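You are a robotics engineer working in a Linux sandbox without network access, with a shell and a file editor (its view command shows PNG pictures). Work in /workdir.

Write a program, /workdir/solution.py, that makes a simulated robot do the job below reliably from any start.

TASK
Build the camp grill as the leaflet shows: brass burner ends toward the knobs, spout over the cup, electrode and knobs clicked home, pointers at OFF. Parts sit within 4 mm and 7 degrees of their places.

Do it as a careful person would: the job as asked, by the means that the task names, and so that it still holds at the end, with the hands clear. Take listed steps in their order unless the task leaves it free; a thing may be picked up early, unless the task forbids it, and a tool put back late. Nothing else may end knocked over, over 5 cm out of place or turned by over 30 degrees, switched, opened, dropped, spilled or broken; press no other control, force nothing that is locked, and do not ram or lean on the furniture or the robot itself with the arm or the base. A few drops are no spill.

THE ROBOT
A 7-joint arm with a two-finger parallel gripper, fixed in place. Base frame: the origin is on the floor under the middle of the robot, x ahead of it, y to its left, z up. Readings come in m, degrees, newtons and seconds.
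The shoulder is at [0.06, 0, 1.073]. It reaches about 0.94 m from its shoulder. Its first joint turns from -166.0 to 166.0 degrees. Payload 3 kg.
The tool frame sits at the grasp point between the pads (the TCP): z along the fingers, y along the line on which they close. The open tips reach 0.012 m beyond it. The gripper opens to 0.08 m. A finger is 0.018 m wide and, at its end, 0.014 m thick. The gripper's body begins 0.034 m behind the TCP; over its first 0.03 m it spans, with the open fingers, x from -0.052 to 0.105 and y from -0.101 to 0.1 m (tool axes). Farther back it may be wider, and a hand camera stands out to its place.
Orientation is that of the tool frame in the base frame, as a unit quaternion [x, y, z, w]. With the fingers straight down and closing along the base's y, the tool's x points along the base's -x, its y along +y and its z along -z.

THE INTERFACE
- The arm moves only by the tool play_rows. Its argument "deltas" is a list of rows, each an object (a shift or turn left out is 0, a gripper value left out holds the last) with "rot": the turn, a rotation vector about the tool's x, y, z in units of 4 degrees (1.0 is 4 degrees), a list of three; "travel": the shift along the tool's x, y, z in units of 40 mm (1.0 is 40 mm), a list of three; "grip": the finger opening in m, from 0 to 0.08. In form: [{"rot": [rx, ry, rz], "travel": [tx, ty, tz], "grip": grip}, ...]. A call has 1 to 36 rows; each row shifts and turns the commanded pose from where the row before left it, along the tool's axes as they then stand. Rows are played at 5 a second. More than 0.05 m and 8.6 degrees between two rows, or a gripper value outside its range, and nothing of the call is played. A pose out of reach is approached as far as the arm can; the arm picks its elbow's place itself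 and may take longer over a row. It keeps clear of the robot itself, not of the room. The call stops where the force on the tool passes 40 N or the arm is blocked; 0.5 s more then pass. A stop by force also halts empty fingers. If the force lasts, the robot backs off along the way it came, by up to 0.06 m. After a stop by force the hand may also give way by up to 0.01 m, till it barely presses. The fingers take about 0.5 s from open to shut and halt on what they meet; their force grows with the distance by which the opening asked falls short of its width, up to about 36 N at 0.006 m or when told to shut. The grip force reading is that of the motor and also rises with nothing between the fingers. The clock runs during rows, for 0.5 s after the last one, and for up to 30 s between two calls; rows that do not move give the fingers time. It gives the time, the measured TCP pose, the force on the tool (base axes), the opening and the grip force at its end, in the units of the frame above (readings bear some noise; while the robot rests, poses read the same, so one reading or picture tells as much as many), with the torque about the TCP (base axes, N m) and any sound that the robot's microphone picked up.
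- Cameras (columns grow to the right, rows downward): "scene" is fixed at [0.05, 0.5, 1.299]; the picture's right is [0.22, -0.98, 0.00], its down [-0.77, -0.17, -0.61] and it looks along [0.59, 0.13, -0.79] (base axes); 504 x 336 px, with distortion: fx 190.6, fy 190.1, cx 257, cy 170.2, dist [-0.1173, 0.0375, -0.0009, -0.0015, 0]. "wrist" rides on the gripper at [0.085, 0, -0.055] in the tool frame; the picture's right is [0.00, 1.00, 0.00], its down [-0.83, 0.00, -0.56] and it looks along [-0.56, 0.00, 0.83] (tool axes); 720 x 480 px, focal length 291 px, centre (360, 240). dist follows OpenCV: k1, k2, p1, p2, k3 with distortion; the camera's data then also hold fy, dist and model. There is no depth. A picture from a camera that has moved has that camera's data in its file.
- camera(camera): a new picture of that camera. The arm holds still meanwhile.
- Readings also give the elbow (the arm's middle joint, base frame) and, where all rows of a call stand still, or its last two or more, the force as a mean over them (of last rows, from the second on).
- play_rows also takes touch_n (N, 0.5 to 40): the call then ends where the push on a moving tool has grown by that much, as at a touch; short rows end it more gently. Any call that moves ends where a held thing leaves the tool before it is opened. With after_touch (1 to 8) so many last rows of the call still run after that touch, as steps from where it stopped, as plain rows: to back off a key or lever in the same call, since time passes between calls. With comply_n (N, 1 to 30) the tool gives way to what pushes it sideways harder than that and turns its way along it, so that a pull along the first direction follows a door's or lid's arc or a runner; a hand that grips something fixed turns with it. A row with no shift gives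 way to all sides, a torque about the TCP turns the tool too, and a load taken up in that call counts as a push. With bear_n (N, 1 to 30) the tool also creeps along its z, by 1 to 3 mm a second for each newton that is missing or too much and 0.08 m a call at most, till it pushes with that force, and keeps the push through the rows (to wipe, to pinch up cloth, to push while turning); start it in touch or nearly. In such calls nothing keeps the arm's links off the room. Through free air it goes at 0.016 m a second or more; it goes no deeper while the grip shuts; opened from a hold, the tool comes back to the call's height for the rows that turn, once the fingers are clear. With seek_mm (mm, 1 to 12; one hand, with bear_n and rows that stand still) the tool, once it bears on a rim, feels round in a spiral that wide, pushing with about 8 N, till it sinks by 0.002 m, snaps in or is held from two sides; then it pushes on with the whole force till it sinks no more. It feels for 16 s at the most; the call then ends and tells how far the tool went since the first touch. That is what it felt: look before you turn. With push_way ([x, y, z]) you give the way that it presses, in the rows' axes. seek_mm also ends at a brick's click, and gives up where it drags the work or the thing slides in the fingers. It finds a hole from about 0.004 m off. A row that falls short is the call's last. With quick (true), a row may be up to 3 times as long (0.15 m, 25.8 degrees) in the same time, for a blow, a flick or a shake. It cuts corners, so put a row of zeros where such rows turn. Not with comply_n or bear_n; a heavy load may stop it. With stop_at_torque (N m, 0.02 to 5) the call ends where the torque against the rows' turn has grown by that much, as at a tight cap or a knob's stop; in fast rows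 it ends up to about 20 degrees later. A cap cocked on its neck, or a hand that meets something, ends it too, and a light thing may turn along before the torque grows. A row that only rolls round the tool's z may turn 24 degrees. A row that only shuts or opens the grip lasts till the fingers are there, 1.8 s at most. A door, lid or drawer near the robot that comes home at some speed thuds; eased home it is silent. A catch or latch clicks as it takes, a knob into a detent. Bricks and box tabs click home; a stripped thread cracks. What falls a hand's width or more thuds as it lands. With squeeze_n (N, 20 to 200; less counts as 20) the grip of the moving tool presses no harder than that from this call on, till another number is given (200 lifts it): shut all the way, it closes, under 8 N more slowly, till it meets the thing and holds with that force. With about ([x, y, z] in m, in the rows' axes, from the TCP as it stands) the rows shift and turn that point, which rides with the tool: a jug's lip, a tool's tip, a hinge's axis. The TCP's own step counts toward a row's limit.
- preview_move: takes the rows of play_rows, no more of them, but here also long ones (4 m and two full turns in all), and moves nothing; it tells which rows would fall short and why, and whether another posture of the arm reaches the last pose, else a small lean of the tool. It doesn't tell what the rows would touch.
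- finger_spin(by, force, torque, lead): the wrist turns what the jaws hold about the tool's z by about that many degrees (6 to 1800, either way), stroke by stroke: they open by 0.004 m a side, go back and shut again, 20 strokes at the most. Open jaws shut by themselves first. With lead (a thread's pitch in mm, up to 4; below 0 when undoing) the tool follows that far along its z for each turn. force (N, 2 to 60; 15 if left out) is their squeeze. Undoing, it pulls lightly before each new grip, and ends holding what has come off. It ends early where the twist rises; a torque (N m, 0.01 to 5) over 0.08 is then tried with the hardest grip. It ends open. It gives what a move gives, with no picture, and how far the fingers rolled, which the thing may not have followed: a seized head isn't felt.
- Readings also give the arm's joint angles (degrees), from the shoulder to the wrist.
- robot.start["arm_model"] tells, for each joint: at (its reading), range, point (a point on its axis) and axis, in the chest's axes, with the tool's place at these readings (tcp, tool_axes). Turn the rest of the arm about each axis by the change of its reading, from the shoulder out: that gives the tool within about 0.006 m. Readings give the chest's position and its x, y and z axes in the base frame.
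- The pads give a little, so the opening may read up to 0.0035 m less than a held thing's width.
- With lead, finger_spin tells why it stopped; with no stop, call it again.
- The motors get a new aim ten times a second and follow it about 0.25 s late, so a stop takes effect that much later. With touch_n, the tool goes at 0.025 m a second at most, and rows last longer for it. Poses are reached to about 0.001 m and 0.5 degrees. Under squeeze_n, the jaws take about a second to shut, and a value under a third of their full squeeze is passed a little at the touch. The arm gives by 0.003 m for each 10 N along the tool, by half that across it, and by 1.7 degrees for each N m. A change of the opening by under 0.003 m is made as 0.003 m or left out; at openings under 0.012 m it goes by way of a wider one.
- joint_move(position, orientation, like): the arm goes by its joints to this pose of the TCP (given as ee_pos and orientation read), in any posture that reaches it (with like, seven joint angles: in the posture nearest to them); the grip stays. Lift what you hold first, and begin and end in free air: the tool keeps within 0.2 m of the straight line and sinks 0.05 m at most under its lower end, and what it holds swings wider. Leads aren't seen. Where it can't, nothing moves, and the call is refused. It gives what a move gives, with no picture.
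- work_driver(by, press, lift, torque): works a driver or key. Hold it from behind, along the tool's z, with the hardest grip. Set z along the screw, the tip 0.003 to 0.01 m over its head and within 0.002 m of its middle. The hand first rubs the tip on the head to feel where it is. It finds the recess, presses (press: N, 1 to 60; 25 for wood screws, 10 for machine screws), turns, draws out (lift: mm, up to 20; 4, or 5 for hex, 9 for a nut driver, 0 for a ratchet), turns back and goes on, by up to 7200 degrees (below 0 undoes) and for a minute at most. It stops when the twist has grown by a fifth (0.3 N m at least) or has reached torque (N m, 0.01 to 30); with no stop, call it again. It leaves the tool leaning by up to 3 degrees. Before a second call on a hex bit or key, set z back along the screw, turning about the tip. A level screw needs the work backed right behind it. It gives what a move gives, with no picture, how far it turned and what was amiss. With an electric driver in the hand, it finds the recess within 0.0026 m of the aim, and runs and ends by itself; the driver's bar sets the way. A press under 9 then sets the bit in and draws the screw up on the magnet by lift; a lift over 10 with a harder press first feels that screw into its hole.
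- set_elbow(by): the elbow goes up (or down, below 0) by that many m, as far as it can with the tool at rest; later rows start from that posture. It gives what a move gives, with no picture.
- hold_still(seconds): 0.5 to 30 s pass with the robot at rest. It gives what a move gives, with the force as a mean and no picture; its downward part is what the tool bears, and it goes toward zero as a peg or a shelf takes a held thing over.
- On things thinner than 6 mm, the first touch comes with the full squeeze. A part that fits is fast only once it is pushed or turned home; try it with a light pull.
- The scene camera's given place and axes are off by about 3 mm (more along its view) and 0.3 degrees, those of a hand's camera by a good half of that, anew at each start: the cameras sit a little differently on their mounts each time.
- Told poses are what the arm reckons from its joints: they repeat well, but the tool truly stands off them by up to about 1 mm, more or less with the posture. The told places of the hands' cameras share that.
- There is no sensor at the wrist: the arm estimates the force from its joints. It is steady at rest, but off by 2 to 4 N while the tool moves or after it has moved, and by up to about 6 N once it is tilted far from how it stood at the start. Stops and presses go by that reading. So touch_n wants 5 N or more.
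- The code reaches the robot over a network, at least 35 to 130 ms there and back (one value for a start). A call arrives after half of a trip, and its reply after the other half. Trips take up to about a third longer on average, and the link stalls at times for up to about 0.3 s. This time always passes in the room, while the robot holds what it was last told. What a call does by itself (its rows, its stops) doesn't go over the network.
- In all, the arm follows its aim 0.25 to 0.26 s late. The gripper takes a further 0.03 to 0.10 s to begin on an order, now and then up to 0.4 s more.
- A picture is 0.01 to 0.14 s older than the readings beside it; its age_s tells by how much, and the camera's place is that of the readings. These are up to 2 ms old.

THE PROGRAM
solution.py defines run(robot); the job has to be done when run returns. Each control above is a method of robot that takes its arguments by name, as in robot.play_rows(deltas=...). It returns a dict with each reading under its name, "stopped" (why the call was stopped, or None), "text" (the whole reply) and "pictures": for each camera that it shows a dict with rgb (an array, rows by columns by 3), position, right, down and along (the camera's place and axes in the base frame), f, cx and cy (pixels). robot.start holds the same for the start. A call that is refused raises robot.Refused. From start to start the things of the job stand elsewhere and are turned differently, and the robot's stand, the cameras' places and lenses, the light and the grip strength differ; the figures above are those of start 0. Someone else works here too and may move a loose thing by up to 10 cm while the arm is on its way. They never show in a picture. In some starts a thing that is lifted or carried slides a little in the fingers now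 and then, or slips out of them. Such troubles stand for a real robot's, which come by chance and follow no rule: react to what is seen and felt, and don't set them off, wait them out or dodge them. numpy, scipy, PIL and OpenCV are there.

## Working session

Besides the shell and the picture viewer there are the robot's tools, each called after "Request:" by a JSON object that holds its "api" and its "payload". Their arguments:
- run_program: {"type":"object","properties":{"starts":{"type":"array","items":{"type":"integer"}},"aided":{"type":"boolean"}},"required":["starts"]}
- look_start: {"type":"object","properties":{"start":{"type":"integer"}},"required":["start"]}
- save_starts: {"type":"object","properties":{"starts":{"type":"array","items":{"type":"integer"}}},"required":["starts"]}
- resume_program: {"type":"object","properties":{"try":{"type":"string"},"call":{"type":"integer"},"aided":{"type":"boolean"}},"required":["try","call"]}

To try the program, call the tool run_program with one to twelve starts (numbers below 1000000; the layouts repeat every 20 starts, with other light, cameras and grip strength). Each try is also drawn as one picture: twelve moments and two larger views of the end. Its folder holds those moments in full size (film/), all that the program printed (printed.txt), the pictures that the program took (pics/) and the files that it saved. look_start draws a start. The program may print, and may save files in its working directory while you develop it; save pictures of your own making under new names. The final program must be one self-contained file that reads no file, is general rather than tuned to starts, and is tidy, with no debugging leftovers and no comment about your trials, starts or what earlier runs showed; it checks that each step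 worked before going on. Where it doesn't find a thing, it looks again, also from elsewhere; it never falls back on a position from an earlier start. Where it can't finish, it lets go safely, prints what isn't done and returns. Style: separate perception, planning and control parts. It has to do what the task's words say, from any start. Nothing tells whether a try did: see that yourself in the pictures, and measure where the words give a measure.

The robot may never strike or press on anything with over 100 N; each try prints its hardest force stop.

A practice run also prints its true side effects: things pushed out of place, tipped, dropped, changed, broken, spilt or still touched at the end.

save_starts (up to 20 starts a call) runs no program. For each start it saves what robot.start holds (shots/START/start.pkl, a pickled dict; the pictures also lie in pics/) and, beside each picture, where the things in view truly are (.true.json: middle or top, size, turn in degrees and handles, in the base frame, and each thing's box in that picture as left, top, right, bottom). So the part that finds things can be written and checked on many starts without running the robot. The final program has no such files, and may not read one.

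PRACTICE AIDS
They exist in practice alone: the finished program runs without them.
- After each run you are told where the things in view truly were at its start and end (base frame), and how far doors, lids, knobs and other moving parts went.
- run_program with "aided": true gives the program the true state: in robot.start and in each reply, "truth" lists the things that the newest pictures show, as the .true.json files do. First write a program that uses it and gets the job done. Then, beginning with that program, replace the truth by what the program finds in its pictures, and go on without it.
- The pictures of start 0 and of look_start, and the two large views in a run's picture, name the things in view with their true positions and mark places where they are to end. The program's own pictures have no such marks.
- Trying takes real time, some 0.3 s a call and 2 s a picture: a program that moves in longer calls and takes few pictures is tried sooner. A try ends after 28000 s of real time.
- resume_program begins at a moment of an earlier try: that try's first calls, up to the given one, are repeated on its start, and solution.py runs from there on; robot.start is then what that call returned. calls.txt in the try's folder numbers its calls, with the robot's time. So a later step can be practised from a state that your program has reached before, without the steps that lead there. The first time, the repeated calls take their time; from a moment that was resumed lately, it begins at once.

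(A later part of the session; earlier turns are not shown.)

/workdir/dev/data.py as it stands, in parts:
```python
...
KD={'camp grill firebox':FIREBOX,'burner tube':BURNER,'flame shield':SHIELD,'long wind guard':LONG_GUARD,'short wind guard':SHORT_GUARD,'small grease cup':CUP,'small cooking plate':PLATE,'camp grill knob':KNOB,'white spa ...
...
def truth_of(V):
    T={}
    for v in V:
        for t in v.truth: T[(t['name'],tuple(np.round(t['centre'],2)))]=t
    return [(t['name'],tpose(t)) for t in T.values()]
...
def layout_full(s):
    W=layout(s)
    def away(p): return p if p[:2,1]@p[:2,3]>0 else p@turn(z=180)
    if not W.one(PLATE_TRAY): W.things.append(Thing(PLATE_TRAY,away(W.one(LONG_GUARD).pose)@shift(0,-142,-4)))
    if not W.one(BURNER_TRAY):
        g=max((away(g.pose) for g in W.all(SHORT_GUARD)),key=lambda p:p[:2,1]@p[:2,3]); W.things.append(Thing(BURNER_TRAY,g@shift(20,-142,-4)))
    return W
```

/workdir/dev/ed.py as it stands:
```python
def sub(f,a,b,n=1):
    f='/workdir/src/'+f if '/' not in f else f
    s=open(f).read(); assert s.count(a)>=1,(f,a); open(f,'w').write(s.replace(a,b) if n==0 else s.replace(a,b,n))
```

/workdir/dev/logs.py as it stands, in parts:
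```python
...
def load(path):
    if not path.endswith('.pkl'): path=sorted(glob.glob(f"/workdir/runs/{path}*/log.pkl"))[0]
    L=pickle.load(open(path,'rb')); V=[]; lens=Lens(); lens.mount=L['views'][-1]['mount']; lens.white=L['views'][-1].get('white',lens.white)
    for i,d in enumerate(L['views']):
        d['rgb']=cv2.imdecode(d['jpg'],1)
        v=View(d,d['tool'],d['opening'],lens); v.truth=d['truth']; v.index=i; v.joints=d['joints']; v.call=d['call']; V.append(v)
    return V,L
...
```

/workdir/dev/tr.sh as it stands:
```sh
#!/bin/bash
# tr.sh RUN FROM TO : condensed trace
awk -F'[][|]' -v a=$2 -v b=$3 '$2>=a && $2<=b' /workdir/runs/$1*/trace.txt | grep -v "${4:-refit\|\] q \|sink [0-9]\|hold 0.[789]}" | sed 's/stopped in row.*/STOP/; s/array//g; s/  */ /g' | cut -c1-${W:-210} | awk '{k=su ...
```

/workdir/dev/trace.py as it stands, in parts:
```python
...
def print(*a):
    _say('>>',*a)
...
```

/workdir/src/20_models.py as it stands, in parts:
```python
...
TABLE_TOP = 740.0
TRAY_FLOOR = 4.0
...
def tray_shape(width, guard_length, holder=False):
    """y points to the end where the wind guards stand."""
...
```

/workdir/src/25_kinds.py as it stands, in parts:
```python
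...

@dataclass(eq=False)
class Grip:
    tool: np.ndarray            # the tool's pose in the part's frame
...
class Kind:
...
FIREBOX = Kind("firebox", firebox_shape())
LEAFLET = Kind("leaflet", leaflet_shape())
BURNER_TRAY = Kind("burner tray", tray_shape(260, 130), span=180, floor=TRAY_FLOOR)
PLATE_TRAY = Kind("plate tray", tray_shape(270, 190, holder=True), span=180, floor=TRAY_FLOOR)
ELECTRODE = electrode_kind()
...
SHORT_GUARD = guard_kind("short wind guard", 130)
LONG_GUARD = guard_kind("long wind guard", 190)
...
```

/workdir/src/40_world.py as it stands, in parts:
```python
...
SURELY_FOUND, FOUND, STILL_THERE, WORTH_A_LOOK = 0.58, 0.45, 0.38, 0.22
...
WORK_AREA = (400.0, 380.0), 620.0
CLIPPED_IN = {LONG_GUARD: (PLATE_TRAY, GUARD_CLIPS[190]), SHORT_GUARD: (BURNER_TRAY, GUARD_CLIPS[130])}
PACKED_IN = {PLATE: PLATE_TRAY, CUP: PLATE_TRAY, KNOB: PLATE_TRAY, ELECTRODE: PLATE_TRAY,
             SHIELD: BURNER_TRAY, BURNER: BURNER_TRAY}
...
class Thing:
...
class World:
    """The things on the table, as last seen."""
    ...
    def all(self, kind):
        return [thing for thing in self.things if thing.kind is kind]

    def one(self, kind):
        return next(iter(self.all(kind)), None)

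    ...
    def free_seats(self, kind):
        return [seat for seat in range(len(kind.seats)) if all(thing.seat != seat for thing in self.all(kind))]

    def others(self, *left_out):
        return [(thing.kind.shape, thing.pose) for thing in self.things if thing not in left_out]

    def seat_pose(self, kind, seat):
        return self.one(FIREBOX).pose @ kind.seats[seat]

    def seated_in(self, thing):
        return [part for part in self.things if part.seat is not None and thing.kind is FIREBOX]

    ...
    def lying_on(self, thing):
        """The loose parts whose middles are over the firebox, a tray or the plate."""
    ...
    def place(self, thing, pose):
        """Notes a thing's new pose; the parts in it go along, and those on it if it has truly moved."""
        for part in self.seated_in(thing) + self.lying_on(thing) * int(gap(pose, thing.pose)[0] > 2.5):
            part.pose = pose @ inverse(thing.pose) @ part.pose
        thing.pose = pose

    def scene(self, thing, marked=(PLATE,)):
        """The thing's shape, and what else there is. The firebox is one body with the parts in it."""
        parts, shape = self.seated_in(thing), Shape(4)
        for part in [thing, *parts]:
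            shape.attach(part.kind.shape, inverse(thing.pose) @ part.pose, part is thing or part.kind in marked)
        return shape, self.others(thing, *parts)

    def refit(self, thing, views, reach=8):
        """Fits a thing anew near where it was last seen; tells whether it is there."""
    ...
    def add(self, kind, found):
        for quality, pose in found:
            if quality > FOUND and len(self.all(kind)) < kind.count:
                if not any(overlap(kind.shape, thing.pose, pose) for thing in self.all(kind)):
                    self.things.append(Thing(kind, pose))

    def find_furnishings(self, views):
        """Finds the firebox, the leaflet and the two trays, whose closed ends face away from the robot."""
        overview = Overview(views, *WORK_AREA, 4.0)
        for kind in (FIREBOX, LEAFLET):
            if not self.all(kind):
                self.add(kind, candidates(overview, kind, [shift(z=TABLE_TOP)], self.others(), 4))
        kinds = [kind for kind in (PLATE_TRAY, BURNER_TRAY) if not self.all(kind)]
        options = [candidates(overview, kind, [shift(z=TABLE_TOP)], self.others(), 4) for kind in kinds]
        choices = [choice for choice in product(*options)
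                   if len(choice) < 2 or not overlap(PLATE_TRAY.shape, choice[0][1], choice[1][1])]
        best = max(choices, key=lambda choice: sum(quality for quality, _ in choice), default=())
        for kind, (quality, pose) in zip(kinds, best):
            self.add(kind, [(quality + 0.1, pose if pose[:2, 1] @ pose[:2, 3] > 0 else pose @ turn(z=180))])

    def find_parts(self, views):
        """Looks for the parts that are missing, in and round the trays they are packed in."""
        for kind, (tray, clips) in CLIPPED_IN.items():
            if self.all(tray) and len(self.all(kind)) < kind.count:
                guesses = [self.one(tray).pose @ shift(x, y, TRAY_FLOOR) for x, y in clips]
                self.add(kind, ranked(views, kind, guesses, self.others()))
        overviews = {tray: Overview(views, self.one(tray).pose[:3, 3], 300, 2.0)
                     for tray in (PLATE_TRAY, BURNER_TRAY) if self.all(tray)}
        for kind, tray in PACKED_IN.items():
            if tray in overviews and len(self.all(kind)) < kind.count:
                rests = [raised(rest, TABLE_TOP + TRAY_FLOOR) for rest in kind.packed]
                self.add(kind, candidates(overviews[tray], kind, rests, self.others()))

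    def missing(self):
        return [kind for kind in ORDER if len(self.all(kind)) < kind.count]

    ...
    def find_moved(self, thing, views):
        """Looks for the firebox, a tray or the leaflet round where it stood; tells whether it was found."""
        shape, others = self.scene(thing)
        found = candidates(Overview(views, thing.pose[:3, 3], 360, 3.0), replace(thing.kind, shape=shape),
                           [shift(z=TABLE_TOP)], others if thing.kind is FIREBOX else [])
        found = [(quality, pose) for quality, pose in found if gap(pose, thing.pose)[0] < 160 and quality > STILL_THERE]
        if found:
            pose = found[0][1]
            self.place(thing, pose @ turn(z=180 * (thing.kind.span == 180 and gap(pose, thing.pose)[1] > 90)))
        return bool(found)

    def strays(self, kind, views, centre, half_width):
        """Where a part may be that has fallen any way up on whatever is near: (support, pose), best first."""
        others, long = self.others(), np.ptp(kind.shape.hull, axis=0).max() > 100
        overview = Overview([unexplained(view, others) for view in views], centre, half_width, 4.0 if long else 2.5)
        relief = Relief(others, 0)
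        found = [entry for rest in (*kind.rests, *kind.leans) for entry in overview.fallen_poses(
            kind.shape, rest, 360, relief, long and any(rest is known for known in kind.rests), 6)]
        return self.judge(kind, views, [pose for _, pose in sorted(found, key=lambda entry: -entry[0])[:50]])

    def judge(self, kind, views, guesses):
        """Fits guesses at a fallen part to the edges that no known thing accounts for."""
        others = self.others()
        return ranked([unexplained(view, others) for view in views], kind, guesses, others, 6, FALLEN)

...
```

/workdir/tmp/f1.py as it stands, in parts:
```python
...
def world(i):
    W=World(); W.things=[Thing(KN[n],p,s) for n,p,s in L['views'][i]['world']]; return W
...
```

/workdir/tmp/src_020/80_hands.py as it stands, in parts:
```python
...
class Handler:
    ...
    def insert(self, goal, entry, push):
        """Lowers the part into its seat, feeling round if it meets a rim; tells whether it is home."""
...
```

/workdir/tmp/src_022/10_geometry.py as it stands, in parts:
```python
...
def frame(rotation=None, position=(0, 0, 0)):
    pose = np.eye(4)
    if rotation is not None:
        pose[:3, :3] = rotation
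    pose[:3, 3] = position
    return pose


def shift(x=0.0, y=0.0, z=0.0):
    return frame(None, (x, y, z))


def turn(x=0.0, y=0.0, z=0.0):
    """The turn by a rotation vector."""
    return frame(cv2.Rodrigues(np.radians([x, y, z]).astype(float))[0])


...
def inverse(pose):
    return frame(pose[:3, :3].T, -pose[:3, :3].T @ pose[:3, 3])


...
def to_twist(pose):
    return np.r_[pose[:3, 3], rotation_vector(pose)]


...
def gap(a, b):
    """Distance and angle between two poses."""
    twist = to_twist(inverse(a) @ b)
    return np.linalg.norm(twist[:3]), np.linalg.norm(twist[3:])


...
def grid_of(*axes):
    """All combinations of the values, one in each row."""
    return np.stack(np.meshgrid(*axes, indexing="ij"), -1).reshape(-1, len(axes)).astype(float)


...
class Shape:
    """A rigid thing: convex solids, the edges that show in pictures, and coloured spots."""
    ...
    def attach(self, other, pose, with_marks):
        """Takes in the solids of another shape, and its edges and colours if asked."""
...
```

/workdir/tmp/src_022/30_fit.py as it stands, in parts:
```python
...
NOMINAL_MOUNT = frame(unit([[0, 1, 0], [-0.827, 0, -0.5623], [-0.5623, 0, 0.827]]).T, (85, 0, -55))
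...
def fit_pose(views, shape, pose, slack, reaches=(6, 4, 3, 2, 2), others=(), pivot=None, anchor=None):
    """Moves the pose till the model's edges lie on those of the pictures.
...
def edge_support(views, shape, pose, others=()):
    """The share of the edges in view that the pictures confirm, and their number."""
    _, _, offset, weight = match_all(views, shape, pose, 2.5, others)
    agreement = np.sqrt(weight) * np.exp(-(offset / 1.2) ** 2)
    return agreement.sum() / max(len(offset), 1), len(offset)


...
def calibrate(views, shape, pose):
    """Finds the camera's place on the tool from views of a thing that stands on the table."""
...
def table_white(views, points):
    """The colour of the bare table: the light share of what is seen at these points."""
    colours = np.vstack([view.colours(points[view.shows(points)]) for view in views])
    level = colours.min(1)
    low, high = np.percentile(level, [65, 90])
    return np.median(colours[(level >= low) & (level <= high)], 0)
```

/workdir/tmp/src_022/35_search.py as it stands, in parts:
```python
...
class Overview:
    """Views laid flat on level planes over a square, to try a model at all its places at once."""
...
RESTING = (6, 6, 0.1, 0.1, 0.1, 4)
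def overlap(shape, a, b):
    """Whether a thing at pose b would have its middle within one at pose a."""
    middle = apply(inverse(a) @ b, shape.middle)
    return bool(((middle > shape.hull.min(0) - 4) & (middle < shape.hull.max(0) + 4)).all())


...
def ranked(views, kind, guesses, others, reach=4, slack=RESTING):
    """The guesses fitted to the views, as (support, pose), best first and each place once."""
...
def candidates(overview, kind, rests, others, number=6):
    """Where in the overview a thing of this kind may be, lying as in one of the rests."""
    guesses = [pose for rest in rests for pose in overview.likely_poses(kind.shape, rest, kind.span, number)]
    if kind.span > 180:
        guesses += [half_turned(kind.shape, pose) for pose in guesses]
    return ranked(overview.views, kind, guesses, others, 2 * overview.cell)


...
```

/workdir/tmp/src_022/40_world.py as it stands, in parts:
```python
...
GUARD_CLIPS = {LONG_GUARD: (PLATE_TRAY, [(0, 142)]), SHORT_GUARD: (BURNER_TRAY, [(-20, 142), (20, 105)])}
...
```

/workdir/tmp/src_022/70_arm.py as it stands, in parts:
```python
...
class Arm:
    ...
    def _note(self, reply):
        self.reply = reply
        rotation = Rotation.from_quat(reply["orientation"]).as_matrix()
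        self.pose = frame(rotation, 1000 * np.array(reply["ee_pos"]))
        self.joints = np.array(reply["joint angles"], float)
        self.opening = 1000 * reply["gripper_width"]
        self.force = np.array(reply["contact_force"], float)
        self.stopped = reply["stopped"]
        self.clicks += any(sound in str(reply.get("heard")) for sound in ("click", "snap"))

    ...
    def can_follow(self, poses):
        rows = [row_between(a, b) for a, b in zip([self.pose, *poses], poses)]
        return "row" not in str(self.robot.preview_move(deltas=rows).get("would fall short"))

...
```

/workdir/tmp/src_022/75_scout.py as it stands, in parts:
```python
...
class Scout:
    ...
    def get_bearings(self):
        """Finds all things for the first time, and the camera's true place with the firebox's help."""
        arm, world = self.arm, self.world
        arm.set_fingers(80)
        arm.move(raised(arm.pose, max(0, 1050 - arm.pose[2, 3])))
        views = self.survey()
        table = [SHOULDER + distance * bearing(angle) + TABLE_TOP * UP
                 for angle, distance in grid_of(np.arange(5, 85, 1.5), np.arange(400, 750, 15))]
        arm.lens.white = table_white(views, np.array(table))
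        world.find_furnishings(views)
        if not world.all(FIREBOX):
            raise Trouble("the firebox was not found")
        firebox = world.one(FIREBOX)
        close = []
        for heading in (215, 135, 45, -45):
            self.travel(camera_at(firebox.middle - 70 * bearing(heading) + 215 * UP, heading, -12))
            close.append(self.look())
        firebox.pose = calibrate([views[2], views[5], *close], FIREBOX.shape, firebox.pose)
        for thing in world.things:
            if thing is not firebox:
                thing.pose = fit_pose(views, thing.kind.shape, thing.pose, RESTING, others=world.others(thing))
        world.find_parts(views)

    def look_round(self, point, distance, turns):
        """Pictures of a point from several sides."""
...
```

```bash
cd /workdir/dev && cat > ../tmp/c2.py <<'E'
import sys; sys.path.insert(0,'/workdir/dev')
from data import *
for run in sys.argv[1:]:
    V,L=load(run)
    KN={k.name:k for k in KD.values()}
    T=dict(truth_of(V[:10]))
    out=[]
    for n,p,_ in L['views'][10]['world']:
        k=KN[n]
        if not k.grips:
            tn=[a for a,b in KD.items() if b is k][0]
            if tn in T:
                t=T[tn]
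                if gap(t,p)[1]>90: t=t@turn(z=180)
                out.append('%s %s'%(n[:7],np.round(to_twist(inverse(t)@p)[[0,1,5]],1)))
    print(run,out)
E
python3 ../tmp/c2.py 020_start0 020_start1 020_start12 020_start4 021_start0 021_start10 021_start2 021_start4 022_start0 022_start10 022_start2 022_start9 024_start1 024_start3 015_start6 014_start17; sed -n 100,120p ../src/20_models.py; W=200 ./tr.sh 022_start9 0 2000 | grep '>>' | head -30
```

```text
020_start0 ['firebox [ 0.5 -0.2  0.6]', 'leaflet [-2.7 -2.  -0.2]', 'plate t [-0.  -0.6  0.1]', 'burner  [-0.2 -0.1  0.1]']
020_start1 ['firebox [-0.2 -0.1  0.3]', 'leaflet [-0.  -1.3 -0.3]', 'plate t [ 0.7 -0.9 -0. ]', 'burner  [ 0.5 -1.  -0. ]']
020_start12 ['firebox [-0.1 -0.1 -0.2]', 'leaflet [-1.2 -2.6 -0.2]', 'plate t [ 0.6 -0.6  0. ]', 'burner  [ 0.7 -0.2  0. ]']
020_start4 ['firebox [0.4 0.3 0.2]', 'leaflet [ 0.8 -1.9 -0.1]', 'plate t [ 0.8  1.  -0.1]', 'burner  [ 0.8 -0.2 -0.1]']
021_start0 ['firebox [0.7 0.3 0.5]', 'leaflet [-1.9 -1.5 -0.2]', 'plate t [ 0.4 -0.4  0.1]', 'burner  [ 0.1 -0.3  0. ]']
021_start10 ['firebox [-0.8 -0.4 -0.1]', 'leaflet [-2.6 -3.9  0. ]', 'plate t [-0.6 -0.4  0. ]', 'burner  [-1.   0.1  0.1]']
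021_start2 ['firebox [ 0.3  0.3 -0.4]', 'leaflet [-0.2 -2.  -0.2]', 'plate t [ 1.1  0.7 -0.3]', 'burner  [ 0.7 -1.  -0.1]']
021_start4 ['firebox [0.3 0.4 0.3]', 'leaflet [ 0.2 -2.   0. ]', 'plate t [ 0.7  1.  -0.1]', 'burner  [ 0.8  0.2 -0.1]']
022_start0 ['firebox [0.7 0.3 0.5]', 'leaflet [-0.8 -0.1 -0.2]', 'plate t [ 0.2 -0.2  0. ]', 'burner  [ 0.4 -0.3 -0. ]']
022_start10 ['firebox [-1.  -0.4 -0.2]', 'leaflet [-1.5 -0.6 -0.2]', 'plate t [-0.6 -0.1 -0. ]', 'burner  [-1.1  0.1 -0. ]']
022_start2 ['firebox [ 0.5  0.2 -0.3]', 'leaflet [ 0.4 -0.4 -0.3]', 'plate t [ 1.1  0.2 -0.2]', 'burner  [ 1.1 -0.7 -0.1]']
022_start9 ['firebox [ 0.2 -0.1 -0.3]', 'leaflet [-0.9 -0.5 -0. ]', 'plate t [ 29.2  29.8 -89.8]', 'burner  [ 0.3  0.3 -0.1]']
024_start1 ['firebox [-0.3 -0.2  0.3]', 'leaflet [ 0.3 -0.6 -0.3]', 'plate t [ 0.7 -0.9 -0. ]', 'burner  [ 0.6 -0.8 -0. ]']
024_start3 ['firebox [ 0.9  0.3 -0.5]', 'leaflet [-2.9  0.4 -0.1]', 'plate t [-0.8  3.3  0. ]', 'burner  [-0.5  0.3 -0. ]']
015_start6 ['firebox [ 0.9  0.7 -0.5]', 'leaflet [-1.9 -2.6  0.1]', 'plate t [-0.   0.1 -0. ]', 'burner  [ 0.2  0.2 -0. ]']
014_start17 ['firebox [-0.2  0.5  0.1]', 'leaflet [-1.2 -0.9 -0.1]', 'plate t [-0.3  0.5 -0.1]', 'burner  [ 0.2  0.1 -0.1]']
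    shape = Shape(5)
    x, y = width / 2, 165
    shape.rectangle((-x, x), (-y, y), 14)
    shape.rectangle((3 - x, x - 3), (3 - y, y - 3), 14)
    shape.rectangle((3 - x, x - 3), (3 - y, y - 3), TRAY_FLOOR)
    shape.block((-x, x), (-y, y), (0, TRAY_FLOOR))
    for side in SIDES:
        shape.block((-x, x), (side * y, side * (y - 3)), (0, 14))
        shape.block((side * x, side * (x - 3)), (-y, y), (0, 14))
    shape.paint("tan", (3 - x, x - 3), (-140, -70, 0, 70, 140), (14,))
    shape.paint("tan", (-90, -30, 30, 90), (3 - y, y - 3), (14,))
    for (x, y), end, side in product(GUARD_CLIPS[guard_length], SIDES, SIDES):
        middle = x + end * (guard_length / 2 - 18)
        shape.block((middle - 6, middle + 6), (y + 2.2 * side, y + 5 * side), (TRAY_FLOOR, 22))
    if holder:
        for x, y, _ in ring_points((19.5, -135, 0), UP, 6.2, 8)[0]:
            shape.block((x - 1.5, x + 1.5), (y - 1.5, y + 1.5), (TRAY_FLOOR, 15))
    return shape


def leaflet_shape():
[88|v18] >> electrode set down on the way
[96|v20] >> the electrode is not where it should be
[231|v49] >> electrode set down on the way
[267|v55] >> electrode in place
[302|v61] >> burner in place
[337|v67] >> burner in place
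[372|v73] >> flame shield in place
[412|v79] >> a part slipped from the fingers
[463|v88] >> flame shield in place
[500|v94] >> grease cup in place
[538|v100] >> knob in place
[576|v106] >> knob in place
[593|v108] >> a part slipped from the fingers
[674|v124] >> cooking plate in place
[708|v130] >> short wind guard in place
[743|v136] >> short wind guard in place
[823|v147] >> the long wind guard did not go in
[899|v164] >> the long wind guard can't be gripped where it lies
[923|v169] >> the long wind guard can't be gripped where it lies
[926|v169] >> not done: long wind guard
```

```bash
cd /workdir/dev && sed -n 95,214p ../src/10_geometry.py; cat > ../tmp/c3.py <<'E'
import sys; sys.path.insert(0,'/workdir/dev')
from data import *
for run in sys.argv[1:]:
    V,L=load(run); V[0].lens.mount=NOMINAL_MOUNT
    KN={k.name:k for k in KD.values()}
    T=dict(truth_of(V[:10]))
    W=World(); W.things=[Thing(KN[n],p) for n,p,_ in L['views'][10]['world'] if KN[n] in (FIREBOX,LEAFLET)]
    ov=Overview(V[:6],*WORK_AREA,4.0)
    for k,tn in ((PLATE_TRAY,'camp grill plate tray'),(BURNER_TRAY,'burner tray')):
        t=T[tn]
        print(run,k.name,[('%.2f'%q,np.round(to_twist(inverse(t)@(p if gap(t,p)[1]<100 else p@turn(z=180)))[[0,1,5]])) for q,p in candidates(ov,k,[shift(z=TABLE_TOP)],W.others(),4)])
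E
python3 ../tmp/c3.py 022_start9 024_start3 022_start2
```

```text
class Shape:
    """A rigid thing: convex solids, the edges that show in pictures, and coloured spots."""

    def __init__(self, spacing):
        self.spacing = spacing
        self.planes, self.corners, self.rods, self.paints = [], [], [], []
        self.points = np.zeros((0, 3))
        self.tangents = np.zeros((0, 3))
        self.edge_ids = np.zeros(0, int)
        self.fine = np.zeros(0, bool)

    def _add_edge(self, points, tangents, fine=False):
        self.fine = np.r_[self.fine, np.full(len(points), fine)]
        number = self.edge_ids.max(initial=-1) + 1
        self.points = np.vstack([self.points, points])
        self.tangents = np.vstack([self.tangents, np.broadcast_to(tangents, points.shape)])
        self.edge_ids = np.r_[self.edge_ids, np.full(len(points), number)]

    def _between(self, a, b):
        count = max(2, round(np.linalg.norm(b - a) / self.spacing))
        return a + (np.arange(count)[:, None] + 0.7) / (count + 0.4) * (b - a)

    def line(self, *corners, fine=False):
        """A fine edge counts only from close by, once the pose is nearly right."""
        corners = np.array(corners, float)
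        for a, b in zip(corners[:-1], corners[1:]):
            self._add_edge(self._between(a, b), unit(b - a), fine)

    def loop(self, *corners):
        self.line(*corners, corners[0])

    def rectangle(self, xs, ys, z):
        self.loop((xs[0], ys[0], z), (xs[1], ys[0], z), (xs[1], ys[1], z), (xs[0], ys[1], z))

    def circle(self, centre, radius, axis=UP, fine=False):
        self._add_edge(*ring_points(centre, axis, radius, max(8, 2 * round(np.pi * radius / self.spacing))), fine)

    def solid(self, corners):
        corners = np.array(corners, float)
        self.planes.append(np.unique(ConvexHull(corners).equations.round(5), axis=0))
        self.corners.append(corners)

    def block(self, xs, ys, zs):
        self.solid(grid_of(xs, ys, zs))

    def rod(self, a, b, radius, outline=True):
        """A cylinder from a to b; its outline depends on where it is seen from."""
        a, b = np.array(a, float), np.array(b, float)
        self.solid(np.vstack([ring_points(end, b - a, radius, 12)[0] for end in (a, b)]))
        if outline:
            self.rods.append((self._between(a, b), unit(b - a), radius))

    def paint(self, colour, xs, ys, zs):
        self.paints.append((colour, grid_of(xs, ys, zs)))

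    def attach(self, other, pose, with_marks):
        """Takes in the solids of another shape, and its edges and colours if asked."""
        self.planes += [planes @ inverse(pose) for planes in other.planes]
        self.corners += [apply(pose, corners) for corners in other.corners]
        if with_marks:
            self._add_edge(apply(pose, other.points), other.tangents @ pose[:3, :3].T, other.fine)
            self.rods += [(apply(pose, core), pose[:3, :3] @ axis, radius) for core, axis, radius in other.rods]
            self.paints += [(colour, apply(pose, points)) for colour, points in other.paints]

    @cached_property
    def hull(self):
        corners = np.vstack(self.corners)
        return corners[ConvexHull(corners).vertices]

    @cached_property
    def middle(self):
        return (self.hull.min(0) + self.hull.max(0)) / 2

    def edges_from(self, eye):
        """Edge points and their tangents, with the rods' outlines as seen from eye."""
        points, tangents = [self.points], [self.tangents]
        for core, axis, radius in self.rods:
            across = np.cross(axis, eye - core[0])
            share = radius / max(np.linalg.norm(across), 1e-6)
            if share < 0.7:
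                for side in (-1, 1):
                    normal = share * np.cross(unit(across), axis) + side * np.sqrt(1 - share ** 2) * unit(across)
                    points.append(core + radius * normal)
                    tangents.append(np.tile(axis, (len(core), 1)))
        return np.vstack(points), np.vstack(tangents)

    def hides(self, eye, points, margin=-0.25):
        """Which points lie behind the solids, grown by margin, as seen from eye."""
        hidden = np.zeros(len(points), bool)
        rays = (points - eye).astype(np.float32)
        spans = np.maximum(np.linalg.norm(rays, axis=1), 1e-6)
        nearest = np.clip(rays @ (self.middle - eye) / spans ** 2, 0, 1)[:, None] * rays + eye - self.middle
        if not (np.linalg.norm(nearest, axis=1) < np.linalg.norm(self.hull - self.middle, axis=1).max() + 1).any():
            return hidden
        for planes in self.planes:
            room = (margin - planes[:, 3] - planes[:, :3] @ eye).astype(np.float32)[:, None]
            rate = planes[:, :3].astype(np.float32) @ rays.T
            rate[rate == 0] = 1e-9
            share = room / rate
            enter = np.where(rate < 0, share, 0).max(0)
            leave = np.where(rate > 0, share, 1).min(0)
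            hidden |= np.maximum(enter, 0) < np.minimum(leave, 1)
        return hidden

    def touches(self, points, margin):
        """Whether any of the points lies in the solids, grown by margin."""
        return any(((planes[:, :3] @ points.T + planes[:, 3:]).max(0) < margin).any() for planes in self.planes)

    def skin(self, spacing):
        """Points that cover the solids' faces, at most about spacing apart."""
        points = []
        for corners in self.corners:
            for a, b, c in corners[ConvexHull(corners).simplices]:
                counts = [int(np.linalg.norm(end - a) / spacing) + 2 for end in (b, c)]
                shares = grid_of(*(np.linspace(0, 1, count) for count in counts))
                shares[shares.sum(1) > 1] /= shares[shares.sum(1) > 1].sum(1, keepdims=True)
                points.append(a + shares @ [b - a, c - a])
        points = np.vstack(points)
        return points[np.unique(np.round(points / (0.7 * spacing)), axis=0, return_index=True)[1]]
022_start9 plate tray [('0.46', array([637., -13.,  -1.])), ('0.43', array([-28., -28.,  90.]))]
022_start9 burner tray [('0.58', array([ 0., -1.,  0.])), ('0.44', array([-635.,    1.,    1.]))]
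024_start3 plate tray [('0.53', array([-0.,  4., -0.])), ('0.38', array([648.,   2.,   1.]))]
024_start3 burner tray [('0.60', array([ 1.,  1., -0.])), ('0.37', array([-652.,    4.,    0.]))]
022_start2 plate tray [('0.50', array([649., -11.,  -1.])), ('0.48', array([-1.,  0., -0.]))]
022_start2 burner tray [('0.64', array([-1.,  0., -0.])), ('0.45', array([-644.,   -0.,    1.]))]
```

```bash
cd /workdir/dev && cat > ../tmp/c3.py <<'E'
import sys; sys.path.insert(0,'/workdir/dev')
from data import *
def pk(guard):
    tray,clips=CLIPPED_IN[guard]
    shape=Shape(4); shape.attach(tray.shape,frame(),True)
    for x,y in clips: shape.attach(guard.shape,shift(x,y,TRAY_FLOOR),True)
    return replace(tray,shape=shape,span=360)
PK={PLATE_TRAY:pk(LONG_GUARD),BURNER_TRAY:pk(SHORT_GUARD)}
for run in sys.argv[1:]:
    V,L=load(run); V[0].lens.mount=NOMINAL_MOUNT
    if 'white' not in L['views'][-1]:
        g=grid_of(np.arange(-200,950,15),np.arange(-200,950,15),[740]); r=np.hypot(g[:,0]-60,g[:,1]); az=np.degrees(np.arctan2(g[:,1],g[:,0]-60))
        V[0].lens.white=table_white(V[:6],g[(r>400)&(r<750)&(az>5)&(az<85)])
    LF=layout_full(int(run.split('start')[1])%20)
    W=World(); W.things=[t for t in LF.things if t.kind in (FIREBOX,LEAFLET)]
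    ov=Overview(V[:6],*WORK_AREA,4.0); t0=time.time(); out=[]
    for k in PK:
        t=LF.one(k).pose
        out.append(' '.join('%.2f%s'%(q,np.round(to_twist(inverse(t)@p)[[0,1,5]]).astype(int)) for q,p in candidates(ov,PK[k],[shift(z=TABLE_TOP)],W.others(),4)[:2]))
    print(run,' | '.join(out).replace('  ',' '),'%.0fs'%(time.time()-t0))
E
python3 ../tmp/c3.py 022_start9 024_start3 022_start2 024_start1 022_start0 022_start10 021_start4 020_start12 014_start17 015_start6 010_start13 010_start15 010_start18 010_start2 010_start9 009_start20 009_start23 009_start24 009_start27 008_start8 004_start16
```

```text
022_start9 0.52[2 0 1] 0.44[637 -13 179] | 0.60[1 0 0] 5s
024_start3 0.65[0 3 0] 0.36[648  2  1] | 0.70[2 1 0] 0.35[-643  3  1] 5s
022_start2 0.55[-1 -1 0] 0.45[649 -11 179] | 0.64[-1 0 0] 5s
024_start1 0.61[2 0 0] 0.40[ 648  2 -180] | 0.60[2 1 0] 0.35[-650  0  1] 5s
022_start0 0.51[0 1 0] 0.37[640  2  0] | 0.56[-1 2 0] 0.30[-649  2  1] 5s
022_start10 0.64[ 1 -4 0] 0.51[647 -3  0] | 0.73[-3 -2 0] 0.44[-641  -3  0] 5s
021_start4 0.54[-1 -1 0] 0.48[647 -1 180] | 0.64[-1 1 0] 5s
020_start12 0.73[ 3 -1 0] 0.52[651 -2  0] | 0.73[ 0 -3 0] 0.44[-639  -1  0] 5s
014_start17 0.46[-1 2 0] 0.34[640  3 180] | 0.49[-1 2 0] 0.29[-651  2  0] 5s
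015_start6 0.60[1 2 0] 0.46[ 642  0 -180] | 0.66[2 1 0] 0.34[-647  1  1] 5s
010_start13 0.71[-3 0 0] 0.46[640  1  0] | 0.66[-1 2 0] 0.41[-654  2  1] 5s
010_start15 0.64[-3 4 0] 0.37[648  4  0] | 0.61[-1 3 0] 0.34[-649  4  2] 6s
010_start18 0.58[1 0 1] 0.43[648  3 180] | 0.62[0 2 0] 0.41[-640  0  0] 5s
010_start2 0.53[-1 -1 0] 0.45[649 -11 179] | 0.62[-1 0 0] 6s
010_start9 0.52[3 0 1] 0.44[637 -13 179] | 0.60[1 0 0] 5s
009_start20 0.67[-3 0 0] 0.45[639  3  0] | 0.74[-3 3 0] 0.35[-649  1  1] 5s
009_start23 0.67[-1 0 0] 0.41[640  0  0] | 0.75[-1 0 0] 0.33[-644  0  1] 5s
009_start24 0.72[ 0 -1 0] 0.60[649 -1  0] | 0.81[0 0 0] 0.44[-641  0  0] 5s
009_start27 0.58[ 0 -3 0] 0.39[646 -2  0] | 0.64[-1 -1 0] 0.35[-640  -2  0] 5sTraceback (most recent call last):
  File "/workdir/dev/../tmp/c3.py", line 10, in <module>
    V,L=load(run); V[0].lens.mount=NOMINAL_MOUNT
        ~~~~^^^^^
  File "/workdir/dev/logs.py", line 4, in load
    L=pickle.load(open(path,'rb')); V=[]; lens=Lens(); lens.mount=L['views'][-1]['mount']; lens.white=L['views'][-1].get('white',lens.white)
                                                                  ~^^^^^^^^^
TypeError: list indices must be integers or slices, not str
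```

```bash
cd /workdir/dev && python3 - <<'E'
from data import *
V,L=load('024_start3')
for i in range(433,439):
    n,kw,r=L['calls'][i]
    print(i+1,n,len(kw.get('deltas',[])),r.get('text','')[:700].replace('\n',' | ') if n=='preview_move' else (r.get('joint angles'),r.get('ee_pos')))
E
cat ../src/50_kinematics.py; python3 ov.py 024_start3 2 0.9 - 89 90 91 92
```

```text
434 camera 0 (None, None)
435 preview_move 9 would fall short: row 8 (row 8: the arm is stretched; short by 0.009 m and 6.0 degrees; no clear posture reaches the last pose from here; it does with the tool turned by [15.0, -4.0, -26.0] degrees about the base axes)
436 preview_move 9 would fall short: row 8 (row 8: the arm is stretched; short by 0.011 m and 2.0 degrees; no clear posture reaches the last pose from here; it does with the tool turned by [15.0, -4.0, -26.0] degrees about the base axes)
437 preview_move 9 would fall short: row 4, 5, 6 (row 4: the arm is stretched; short by 0.003 m and 1.0 degrees; no clear posture reaches the last pose from here; it does with the tool turned by [15.0, -4.0, -26.0] degrees about the base axes)
438 preview_move 9 would fall short: row 8, 9 (row 8: the arm is stretched; short by 0.012 m and 1.0 degrees; no clear posture reaches the last pose from here; it does with the tool turned by [15.0, -4.0, -26.0] degrees about the base axes)
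439 play_rows 1 ([36.7, 30.8, 0.5, 99.1, -0.4, 50.2, -36.0], [0.592, 0.4038, 0.9124])
# ----------------------------------------------------------------------------
# Planning: the arm's kinematics
# ----------------------------------------------------------------------------

class Kinematics:
    """The arm as seven turning axes; works on many postures at once."""

    def __init__(self, model, chest):
        self.zero = np.array(model["at"], float)
        self.low, self.high = np.array(model["range"], float).T
        self.axes = unit(model["axis"])
        self.anchors = 1000 * (np.array(model["point"]) + chest)
        rotation = Rotation.from_matrix(np.array(model["tool_axes"]).T).as_matrix()
        self.home = frame(rotation, 1000 * (np.array(model["tcp"]) + chest))
        self.cross = np.cross(np.eye(3)[None], self.axes[:, None])

    def forward(self, joints):
        """Tool poses, and a point on each joint's axis with its direction."""
        angles = np.radians(np.atleast_2d(joints) - self.zero)
        rotation = np.tile(np.eye(3), (len(angles), 1, 1))
        position = np.zeros((len(angles), 3))
        anchors, axes = [], []
        for k in range(7):
            anchors.append(rotation @ self.anchors[k] + position)
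            axes.append(rotation @ self.axes[k])
            angle = angles[:, k, None, None]
            cross = self.cross[k]
            rotation = rotation @ (np.eye(3) + np.sin(angle) * cross + (1 - np.cos(angle)) * (cross @ cross))
            position = anchors[-1] - rotation @ self.anchors[k]
        poses = np.tile(np.eye(4), (len(angles), 1, 1))
        poses[:, :3, :3] = rotation @ self.home[:3, :3]
        poses[:, :3, 3] = rotation @ self.home[:3, 3] + position
        return poses, np.stack(anchors, 1), np.stack(axes, 1)

    def refine(self, targets, joints, steps=40, margin=3.0):
        """Joint angles for the targets near the given ones, and how far each falls short."""
        targets, joints = np.asarray(targets), np.array(joints, float)
        for step in range(steps + 1):
            poses, anchors, axes = self.forward(joints)
            swing = Rotation.from_matrix(targets[:, :3, :3] @ poses[:, :3, :3].transpose(0, 2, 1)).as_rotvec()
            error = np.c_[(targets[:, :3, 3] - poses[:, :3, 3]) / 300, swing]
            if step == steps:
                return joints, 300 * np.linalg.norm(error, axis=1)
            jacobian = np.concatenate([np.cross(axes, poses[:, None, :3, 3] - anchors) / 300, axes], 2)
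            room = np.minimum(joints - self.low, self.high - joints) - margin
            give = np.clip(room / 15, 0.05, 1.0)[:, :, None] * jacobian
            solver = give @ np.linalg.inv(jacobian.transpose(0, 2, 1) @ give + 1e-3 * np.eye(6))
            wish = np.zeros_like(joints)
            if step < steps - 10:
                wish[:, 2] = -0.3 * np.radians(joints[:, 2])
                wish += np.radians(np.clip(self.low + 25 - joints, 0, None) - np.clip(joints - self.high + 25, 0, None))
            change = wish + (solver @ (error - (wish[:, None] @ jacobian)[:, 0])[:, :, None])[:, :, 0]
            change /= np.maximum(1, np.abs(change).max(1, keepdims=True) / 0.35)
            joints = np.clip(joints + np.degrees(change), self.low + margin, self.high - margin)

    def solve(self, targets):
        """Elbow-up postures for the targets, and how far each falls short."""
        targets = np.asarray(targets)
        offset = targets[:, :3, 3] - 200 * targets[:, :3, 2] - self.anchors[0]
        seeds = np.tile([0.0, 15, 0, 115, 0, 50, 0], (len(targets), 1))
        seeds[:, 0] = np.degrees(np.arctan2(offset[:, 1], offset[:, 0]))
        heading = np.degrees(np.arctan2(-targets[:, 0, 1], targets[:, 1, 1]))
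        middle = (self.low[6] + self.high[6]) / 2
        seeds[:, 6] = np.clip(middle + wrap(seeds[:, 0] - heading - middle), self.low[6] + 5, self.high[6] - 5)
        return self.refine(targets, seeds)

    def strain(self, joints):
        """Zero for an easy posture; grows near the joints' ends and at full stretch."""
        room = np.minimum(joints - self.low, self.high - joints)
        cramped = (np.clip(1 - room / 20, 0, None) ** 2).sum(-1)
        stretched = np.clip((55 - joints[..., 3]) / 20, 0, None) ** 2
        return cramped + stretched + 0.3 * (joints[..., 2] / 60) ** 2 + 0.1 * (joints[..., 6] / 180) ** 2
```

View /workdir/tmp/a.png

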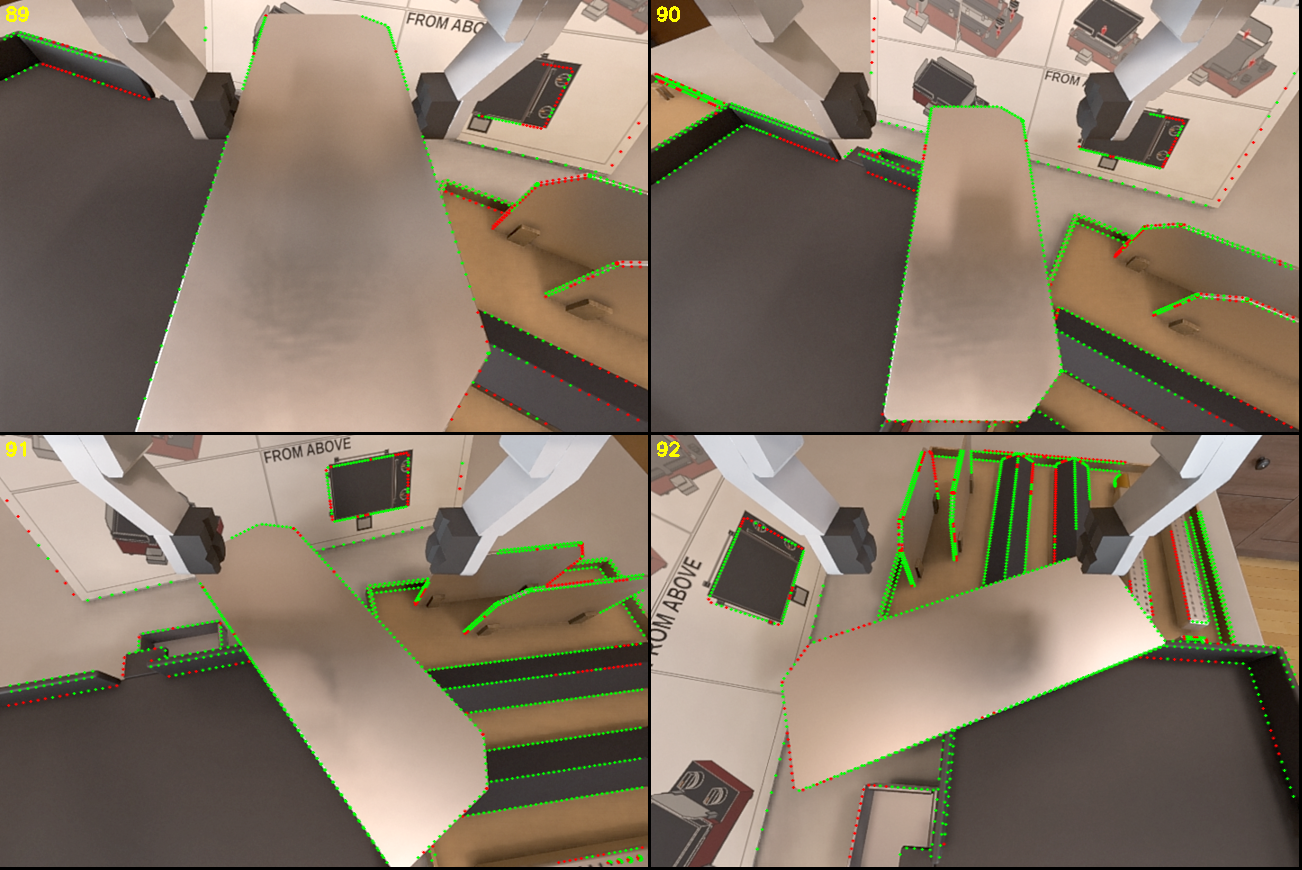

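```bash
cd /workdir && cp -r src tmp/src_024 && cat src/27_relief.py && python3 - <<'E'
import sys; sys.path.insert(0,'/workdir/dev')
from ed import sub
sub('25_kinds.py','''BURNER_TRAY = Kind("burner tray", tray_shape(260, 130), span=180, floor=TRAY_FLOOR)
PLATE_TRAY = Kind("plate tray", tray_shape(270, 190, holder=True), span=180, floor=TRAY_FLOOR)''','''BURNER_TRAY = Kind("burner tray", tray_shape(260, 130), floor=TRAY_FLOOR)
PLATE_TRAY = Kind("plate tray", tray_shape(270, 190, holder=True), floor=TRAY_FLOOR)''')
sub('40_world.py','''CLIPPED_IN = {LONG_GUARD: (PLATE_TRAY, GUARD_CLIPS[190]), SHORT_GUARD: (BURNER_TRAY, GUARD_CLIPS[130])}
''','''CLIPS = [(tray, guard, shift(x, y, TRAY_FLOOR)) for tray, guard, length
         in ((PLATE_TRAY, LONG_GUARD, 190), (BURNER_TRAY, SHORT_GUARD, 130)) for x, y in GUARD_CLIPS[length]]
''')
sub('40_world.py','''@dataclass(eq=False)
class Thing:''','''def as_handed_over(kind):
    """A tray with the wind guards in its clips."""
    shape = Shape(4)
    shape.attach(kind.shape, frame(), True)
    for tray, guard, clip in CLIPS:
        if tray is kind:
            shape.attach(guard.shape, clip, True)
    return replace(kind, shape=shape)


@dataclass(eq=False)
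class Thing:''')
sub('40_world.py','''        """The thing's shape, and what else there is. The firebox is one body with the parts in it."""
        parts, shape = self.seated_in(thing), Shape(4)
        for part in [thing, *parts]:
            shape.attach(part.kind.shape, inverse(thing.pose) @ part.pose, part is thing or part.kind in marked)
        return shape, self.others(thing, *parts)
''','''        """The thing's shape, and what else there is. The firebox or a tray is one body with the parts in it."""
        is_tray = thing.kind in (PLATE_TRAY, BURNER_TRAY)
        parts, shape = self.lying_on(thing) if is_tray else self.seated_in(thing), Shape(4)
        for part in [thing, *parts]:
            shape.attach(part.kind.shape, inverse(thing.pose) @ part.pose, part is thing or is_tray or part.kind in marked)
        return shape, self.others(thing, *parts)
''')
a=open('/workdir/src/40_world.py').read()
i=a.index('    def find_furnishings'); j=a.index('        overviews = {tray')
a=a[:i]+'''    def find_furnishings(self, views):
        """Finds the firebox, the leaflet and the two trays."""
        overview = Overview(views, *WORK_AREA, 4.0)
        for kind in (FIREBOX, LEAFLET):
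            if not self.all(kind):
                self.add(kind, candidates(overview, kind, [shift(z=TABLE_TOP)], self.others(), 4))
        kinds = [kind for kind in (PLATE_TRAY, BURNER_TRAY) if not self.all(kind)]
        options = [candidates(overview, as_handed_over(kind), [shift(z=TABLE_TOP)], self.others(), 4) for kind in kinds]
        choices = [choice for choice in product(*options)
                   if len(choice) < 2 or not overlap(PLATE_TRAY.shape, choice[0][1], choice[1][1])]
        best = max(choices, key=lambda choice: sum(quality for quality, _ in choice), default=())
        for kind, (quality, pose) in zip(kinds, best):
            self.add(kind, [(quality + 0.1, pose)])

    def settle(self, thing, views):
        """Fits a tray or the leaflet closely, before anything has been taken from it."""
        shape, others = as_handed_over(thing.kind).shape, self.others(thing)
        poses = [fit_pose(views, shape, thing.pose @ shift(x, y), RESTING, (3, 2, 2), others)
                 for x, y in grid_of((0, -3, 3), (0, -3, 3))]
        thing.pose = max(poses, key=lambda pose: edge_support(views, shape, pose, others)[0])

    def clips(self, kind):
        return [self.one(tray).pose @ clip for tray, guard, clip in CLIPS if guard is kind and self.all(tray)]

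    def find_parts(self, views):
        """Looks for the parts that are missing, in and round the trays they are packed in."""
        for kind in self.missing():
            self.add(kind, ranked(views, kind, self.clips(kind), self.others()))
'''+a[j:]
open('/workdir/src/40_world.py','w').write(a)
sub('40_world.py','''        found = [(quality, pose) for quality, pose in found if gap(pose, thing.pose)[0] < 160 and quality > STILL_THERE]
        if found:
            pose = found[0][1]
            self.place(thing, pose @ turn(z=180 * (thing.kind.span == 180 and gap(pose, thing.pose)[1] > 90)))
        return bool(found)
''','''        found = [pose for quality, pose in found if gap(pose, thing.pose)[0] < 160 and quality > STILL_THERE]
        if found:
            turned = thing.kind.floor and gap(found[0], thing.pose)[1] > 90
            self.place(thing, found[0] @ turn(z=180 * bool(turned)))
        return bool(found)
''')
sub('40_world.py','''        return self.judge(kind, views, [pose for _, pose in sorted(found, key=lambda entry: -entry[0])[:50]])
''','''        homes = [*self.clips(kind), *(self.seat_pose(kind, seat) for seat in self.free_seats(kind))]
        return self.judge(kind, views, homes + [pose for _, pose in sorted(found, key=lambda entry: -entry[0])[:50]])
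''')
sub('75_scout.py','''                thing.pose = fit_pose(views, thing.kind.shape, thing.pose, RESTING, others=world.others(thing))
        world.find_parts(views)
''','''                world.settle(thing, views)
        world.find_parts(views)
        for tray in world.all(PLATE_TRAY) + world.all(BURNER_TRAY):
            if world.missing():
                world.find_parts([*self.look_round(tray.middle, 260, (-50, 50)), *views])
''')
E
cat > tmp/c4.py <<'E'
import sys; sys.path.insert(0,'/workdir/dev')
from data import *
for run in sys.argv[1:]:
    V,L=load(run); m=V[0].lens.mount; V[0].lens.mount=NOMINAL_MOUNT
    if 'white' not in L['views'][-1]:
        g=grid_of(np.arange(-200,950,15),np.arange(-200,950,15),[740]); r=np.hypot(g[:,0]-60,g[:,1]); az=np.degrees(np.arctan2(g[:,1],g[:,0]-60))
        V[0].lens.white=table_white(V[:6],g[(r>400)&(r<750)&(az>5)&(az<85)])
    LF=layout_full(int(run.split('start')[1])%20); t0=time.time()
    W=World(); W.find_furnishings(V[:6]); fb=W.one(FIREBOX)
    fb.pose=calibrate([V[2],V[5],*V[6:10]],FIREBOX.shape,fb.pose)
    for t in W.things:
        if t is not fb: W.settle(t,V[:6])
    W.find_parts(V[:6]); out=[]
    for k in (PLATE_TRAY,BURNER_TRAY):
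        t=W.one(k); e=np.round(to_twist(inverse(LF.one(k).pose)@t.pose)[[0,1,5]],1); W.refit(t,V[:6]); out.append('%s %.2f'%(e,t.support))
    bad=[t.kind.name for t in W.things if t.kind.grips and min(np.linalg.norm(t.middle-u.middle) for u in LF.all(t.kind) or [t])>4]
    print(run,out,[k.name for k in W.missing()],bad,'%.0fs'%(time.time()-t0),flush=True)
E
cd dev; (python3 ../tmp/c4.py 022_start9 024_start3 022_start2 024_start1 022_start0 022_start10 021_start4 020_start12 > ../tmp/o1 2>&1 &  python3 ../tmp/c4.py 014_start17 015_start6 010_start13 010_start15 010_start18 010_start2 010_start9 > ../tmp/o2 2>&1; wait); cat ../tmp/o1 ../tmp/o2
```

```text
# ----------------------------------------------------------------------------
# Geometry: free space above the table
# ----------------------------------------------------------------------------

class Relief:
    """How high things stand over each square mm. What is above it can also leave straight up."""

    BORDER = 90

    def __init__(self, things, heading):
        local = [(shape, turn(z=-heading) @ pose) for shape, pose in things]
        outline = np.vstack([apply(pose, shape.hull) for shape, pose in local])[:, :2]
        corner = outline.min(0) - self.BORDER
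        self.to_map = shift(*-corner) @ turn(z=-heading)
        heights = np.full((outline.max(0) + self.BORDER - corner).astype(int), TABLE_TOP, np.float32)
        for shape, pose in things:
            for planes, corners in zip(shape.planes, shape.corners):
                self._stamp(heights, planes @ inverse(self.to_map @ pose), apply(self.to_map @ pose, corners))
        self.maps = {0: heights}

    @staticmethod
    def _stamp(heights, planes, corners):
        low, high = np.floor(corners.min(0)).astype(int), np.ceil(corners.max(0)).astype(int) + 1
        x, y = np.ogrid[low[0]:high[0], low[1]:high[1]]
        top, bottom = corners[:, 2].max() + 0 * (x + y), corners[:, 2].min() + 0 * (x + y)
        for a, b, c, d in planes:
            level = (0.3 * np.hypot(a, b) - d - a * x - b * y) / (c if abs(c) > 1e-6 else 1e-6)
            top, bottom = (np.minimum(top, level), bottom) if c > -1e-6 else (top, np.maximum(bottom, level))
        patch = heights[low[0]:high[0], low[1]:high[1]]
        patch[:] = np.maximum(patch, np.where(top >= bottom, top, 0))

    def _heights(self, x, y, margin):
        """The height at these places of the map, with all things widened by the margin."""
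        if margin not in self.maps:
            self.maps[margin] = cv2.dilate(self.maps[0], np.ones((2 * margin + 1,) * 2, np.uint8))
        rows, columns = self.maps[0].shape
        return self.maps[margin].take(np.clip(x + 0.5, 0, rows - 1).astype(np.int32) * columns
                                      + np.clip(y + 0.5, 0, columns - 1).astype(np.int32))

    def room(self, poses, points, *margins):
        """For each margin and pose, how far the points stay above things widened by that margin."""
        poses, points = (self.to_map @ np.reshape(poses, (-1, 4, 4))).astype(np.float32), np.float32(points).T
        rooms = []
        for some in np.array_split(poses, len(poses) * points.shape[1] // 200000 + 1):
            x, y, z = (some[:, :3, :3] @ points + some[:, :3, 3:]).transpose(1, 0, 2)
            rooms.append([(z - self._heights(x, y, margin)).min(1) for margin in margins])
        return np.hstack(rooms)

    def dropped(self, spots, feet, margin, settles):
        """The poses of a body let down over each spot; one that settles tips till it is lowest."""
        centres = np.float32(apply(self.to_map, np.c_[spots, np.zeros(len(spots))])).T
        offsets, feet = np.float32(feet @ self.to_map[:3, :3].T), np.float32(feet)
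        lifts = self._heights(offsets[:, :1] + centres[0], offsets[:, 1:2] + centres[1], margin) - feet[:, 2:]
        heights, slopes = lifts.max(0), np.zeros((len(spots), 2), np.float32)
        uneven = np.flatnonzero(np.ptp(lifts + feet[:, 2:], axis=0) > 2 if settles else [])
        lifts, along = lifts[:, uneven], np.float32(np.linalg.svd(feet[:, :2])[2])
        for step, way in product((0.3, 0.2, 0.1, 0.05, 0.025), (along[0], -along[0], along[1], -along[1])):
            tipped_lifts = lifts - (feet[:, :2] @ (step * way))[:, None]
            lower = tipped_lifts.max(0) < heights[uneven] - 0.1
            lifts[:, lower] = tipped_lifts[:, lower]
            heights[uneven[lower]] = lifts[:, lower].max(0)
            slopes[uneven[lower]] += step * way
        poses = np.tile(np.eye(4), (len(spots), 1, 1))
        poses[:, :3, 3] = np.c_[spots, heights]
        if len(uneven):
            poses[uneven, :3, :3] = Rotation.from_rotvec(np.c_[slopes[uneven, ::-1] * (1, -1), 0 * uneven]).as_matrix()
        return poses
022_start9 ['[-0.4  0.3  0.3] 0.77', '[ 0.4  0.3 -0. ] 0.79'] [] [] 25s
024_start3 ['[-0.7  0.4 -0.1] 0.77', '[ 0.1  0.1 -0. ] 0.81'] [] [] 27s
022_start2 ['[ 1.1  0.  -0.2] 0.71', '[ 1.1 -0.7 -0.1] 0.75'] [] [] 25s
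024_start1 ['[ 0.7 -0.4 -0.1] 0.79', '[ 0.6 -1.  -0. ] 0.84'] [] [] 29s
022_start0 ['[ 0.2 -0.2  0. ] 0.75', '[-0.5 -0.4 -0. ] 0.78'] [] [] 29s
022_start10 ['[-0.6 -1.1 -0.1] 0.80', '[-0.6 -0.3  0. ] 0.84'] [] [] 31s
021_start4 ['[ 0.1  0.3 -0.1] 0.76', '[ 0.8  0.1 -0. ] 0.80'] [] [] 27s
020_start12 ['[ 0.4 -0.5  0. ] 0.80', '[-0.2 -0.3  0. ] 0.82'] [] [] 25s
014_start17 ['[-0.4  0.6 -0.1] 0.67', '[0.5 0.2 0. ] 0.72'] [] [] 23s
015_start6 ['[-0.   0.5 -0.1] 0.75', '[0.8 0.1 0. ] 0.81'] [] [] 24s
010_start13 ['[-0.9 -0.2 -0.1] 0.82', '[ 0. -0. -0.] 0.85'] [] [] 27s
010_start15 ['[ 0.4  0.4 -0.3] 0.77', '[ 0.7 -1.3 -0.3] 0.76'] [] [] 27s
010_start18 ['[-0.6  0.6  0. ] 0.79', '[-0.5  0.7  0.1] 0.84'] [] [] 26s
010_start2 ['[ 1.1  0.2 -0.2] 0.70', '[ 0.9 -0.6 -0.1] 0.74'] [] [] 27s
010_start9 ['[-0.3  0.4  0.3] 0.77', '[ 0.6  0.3 -0. ] 0.81'] [] [] 29s
```

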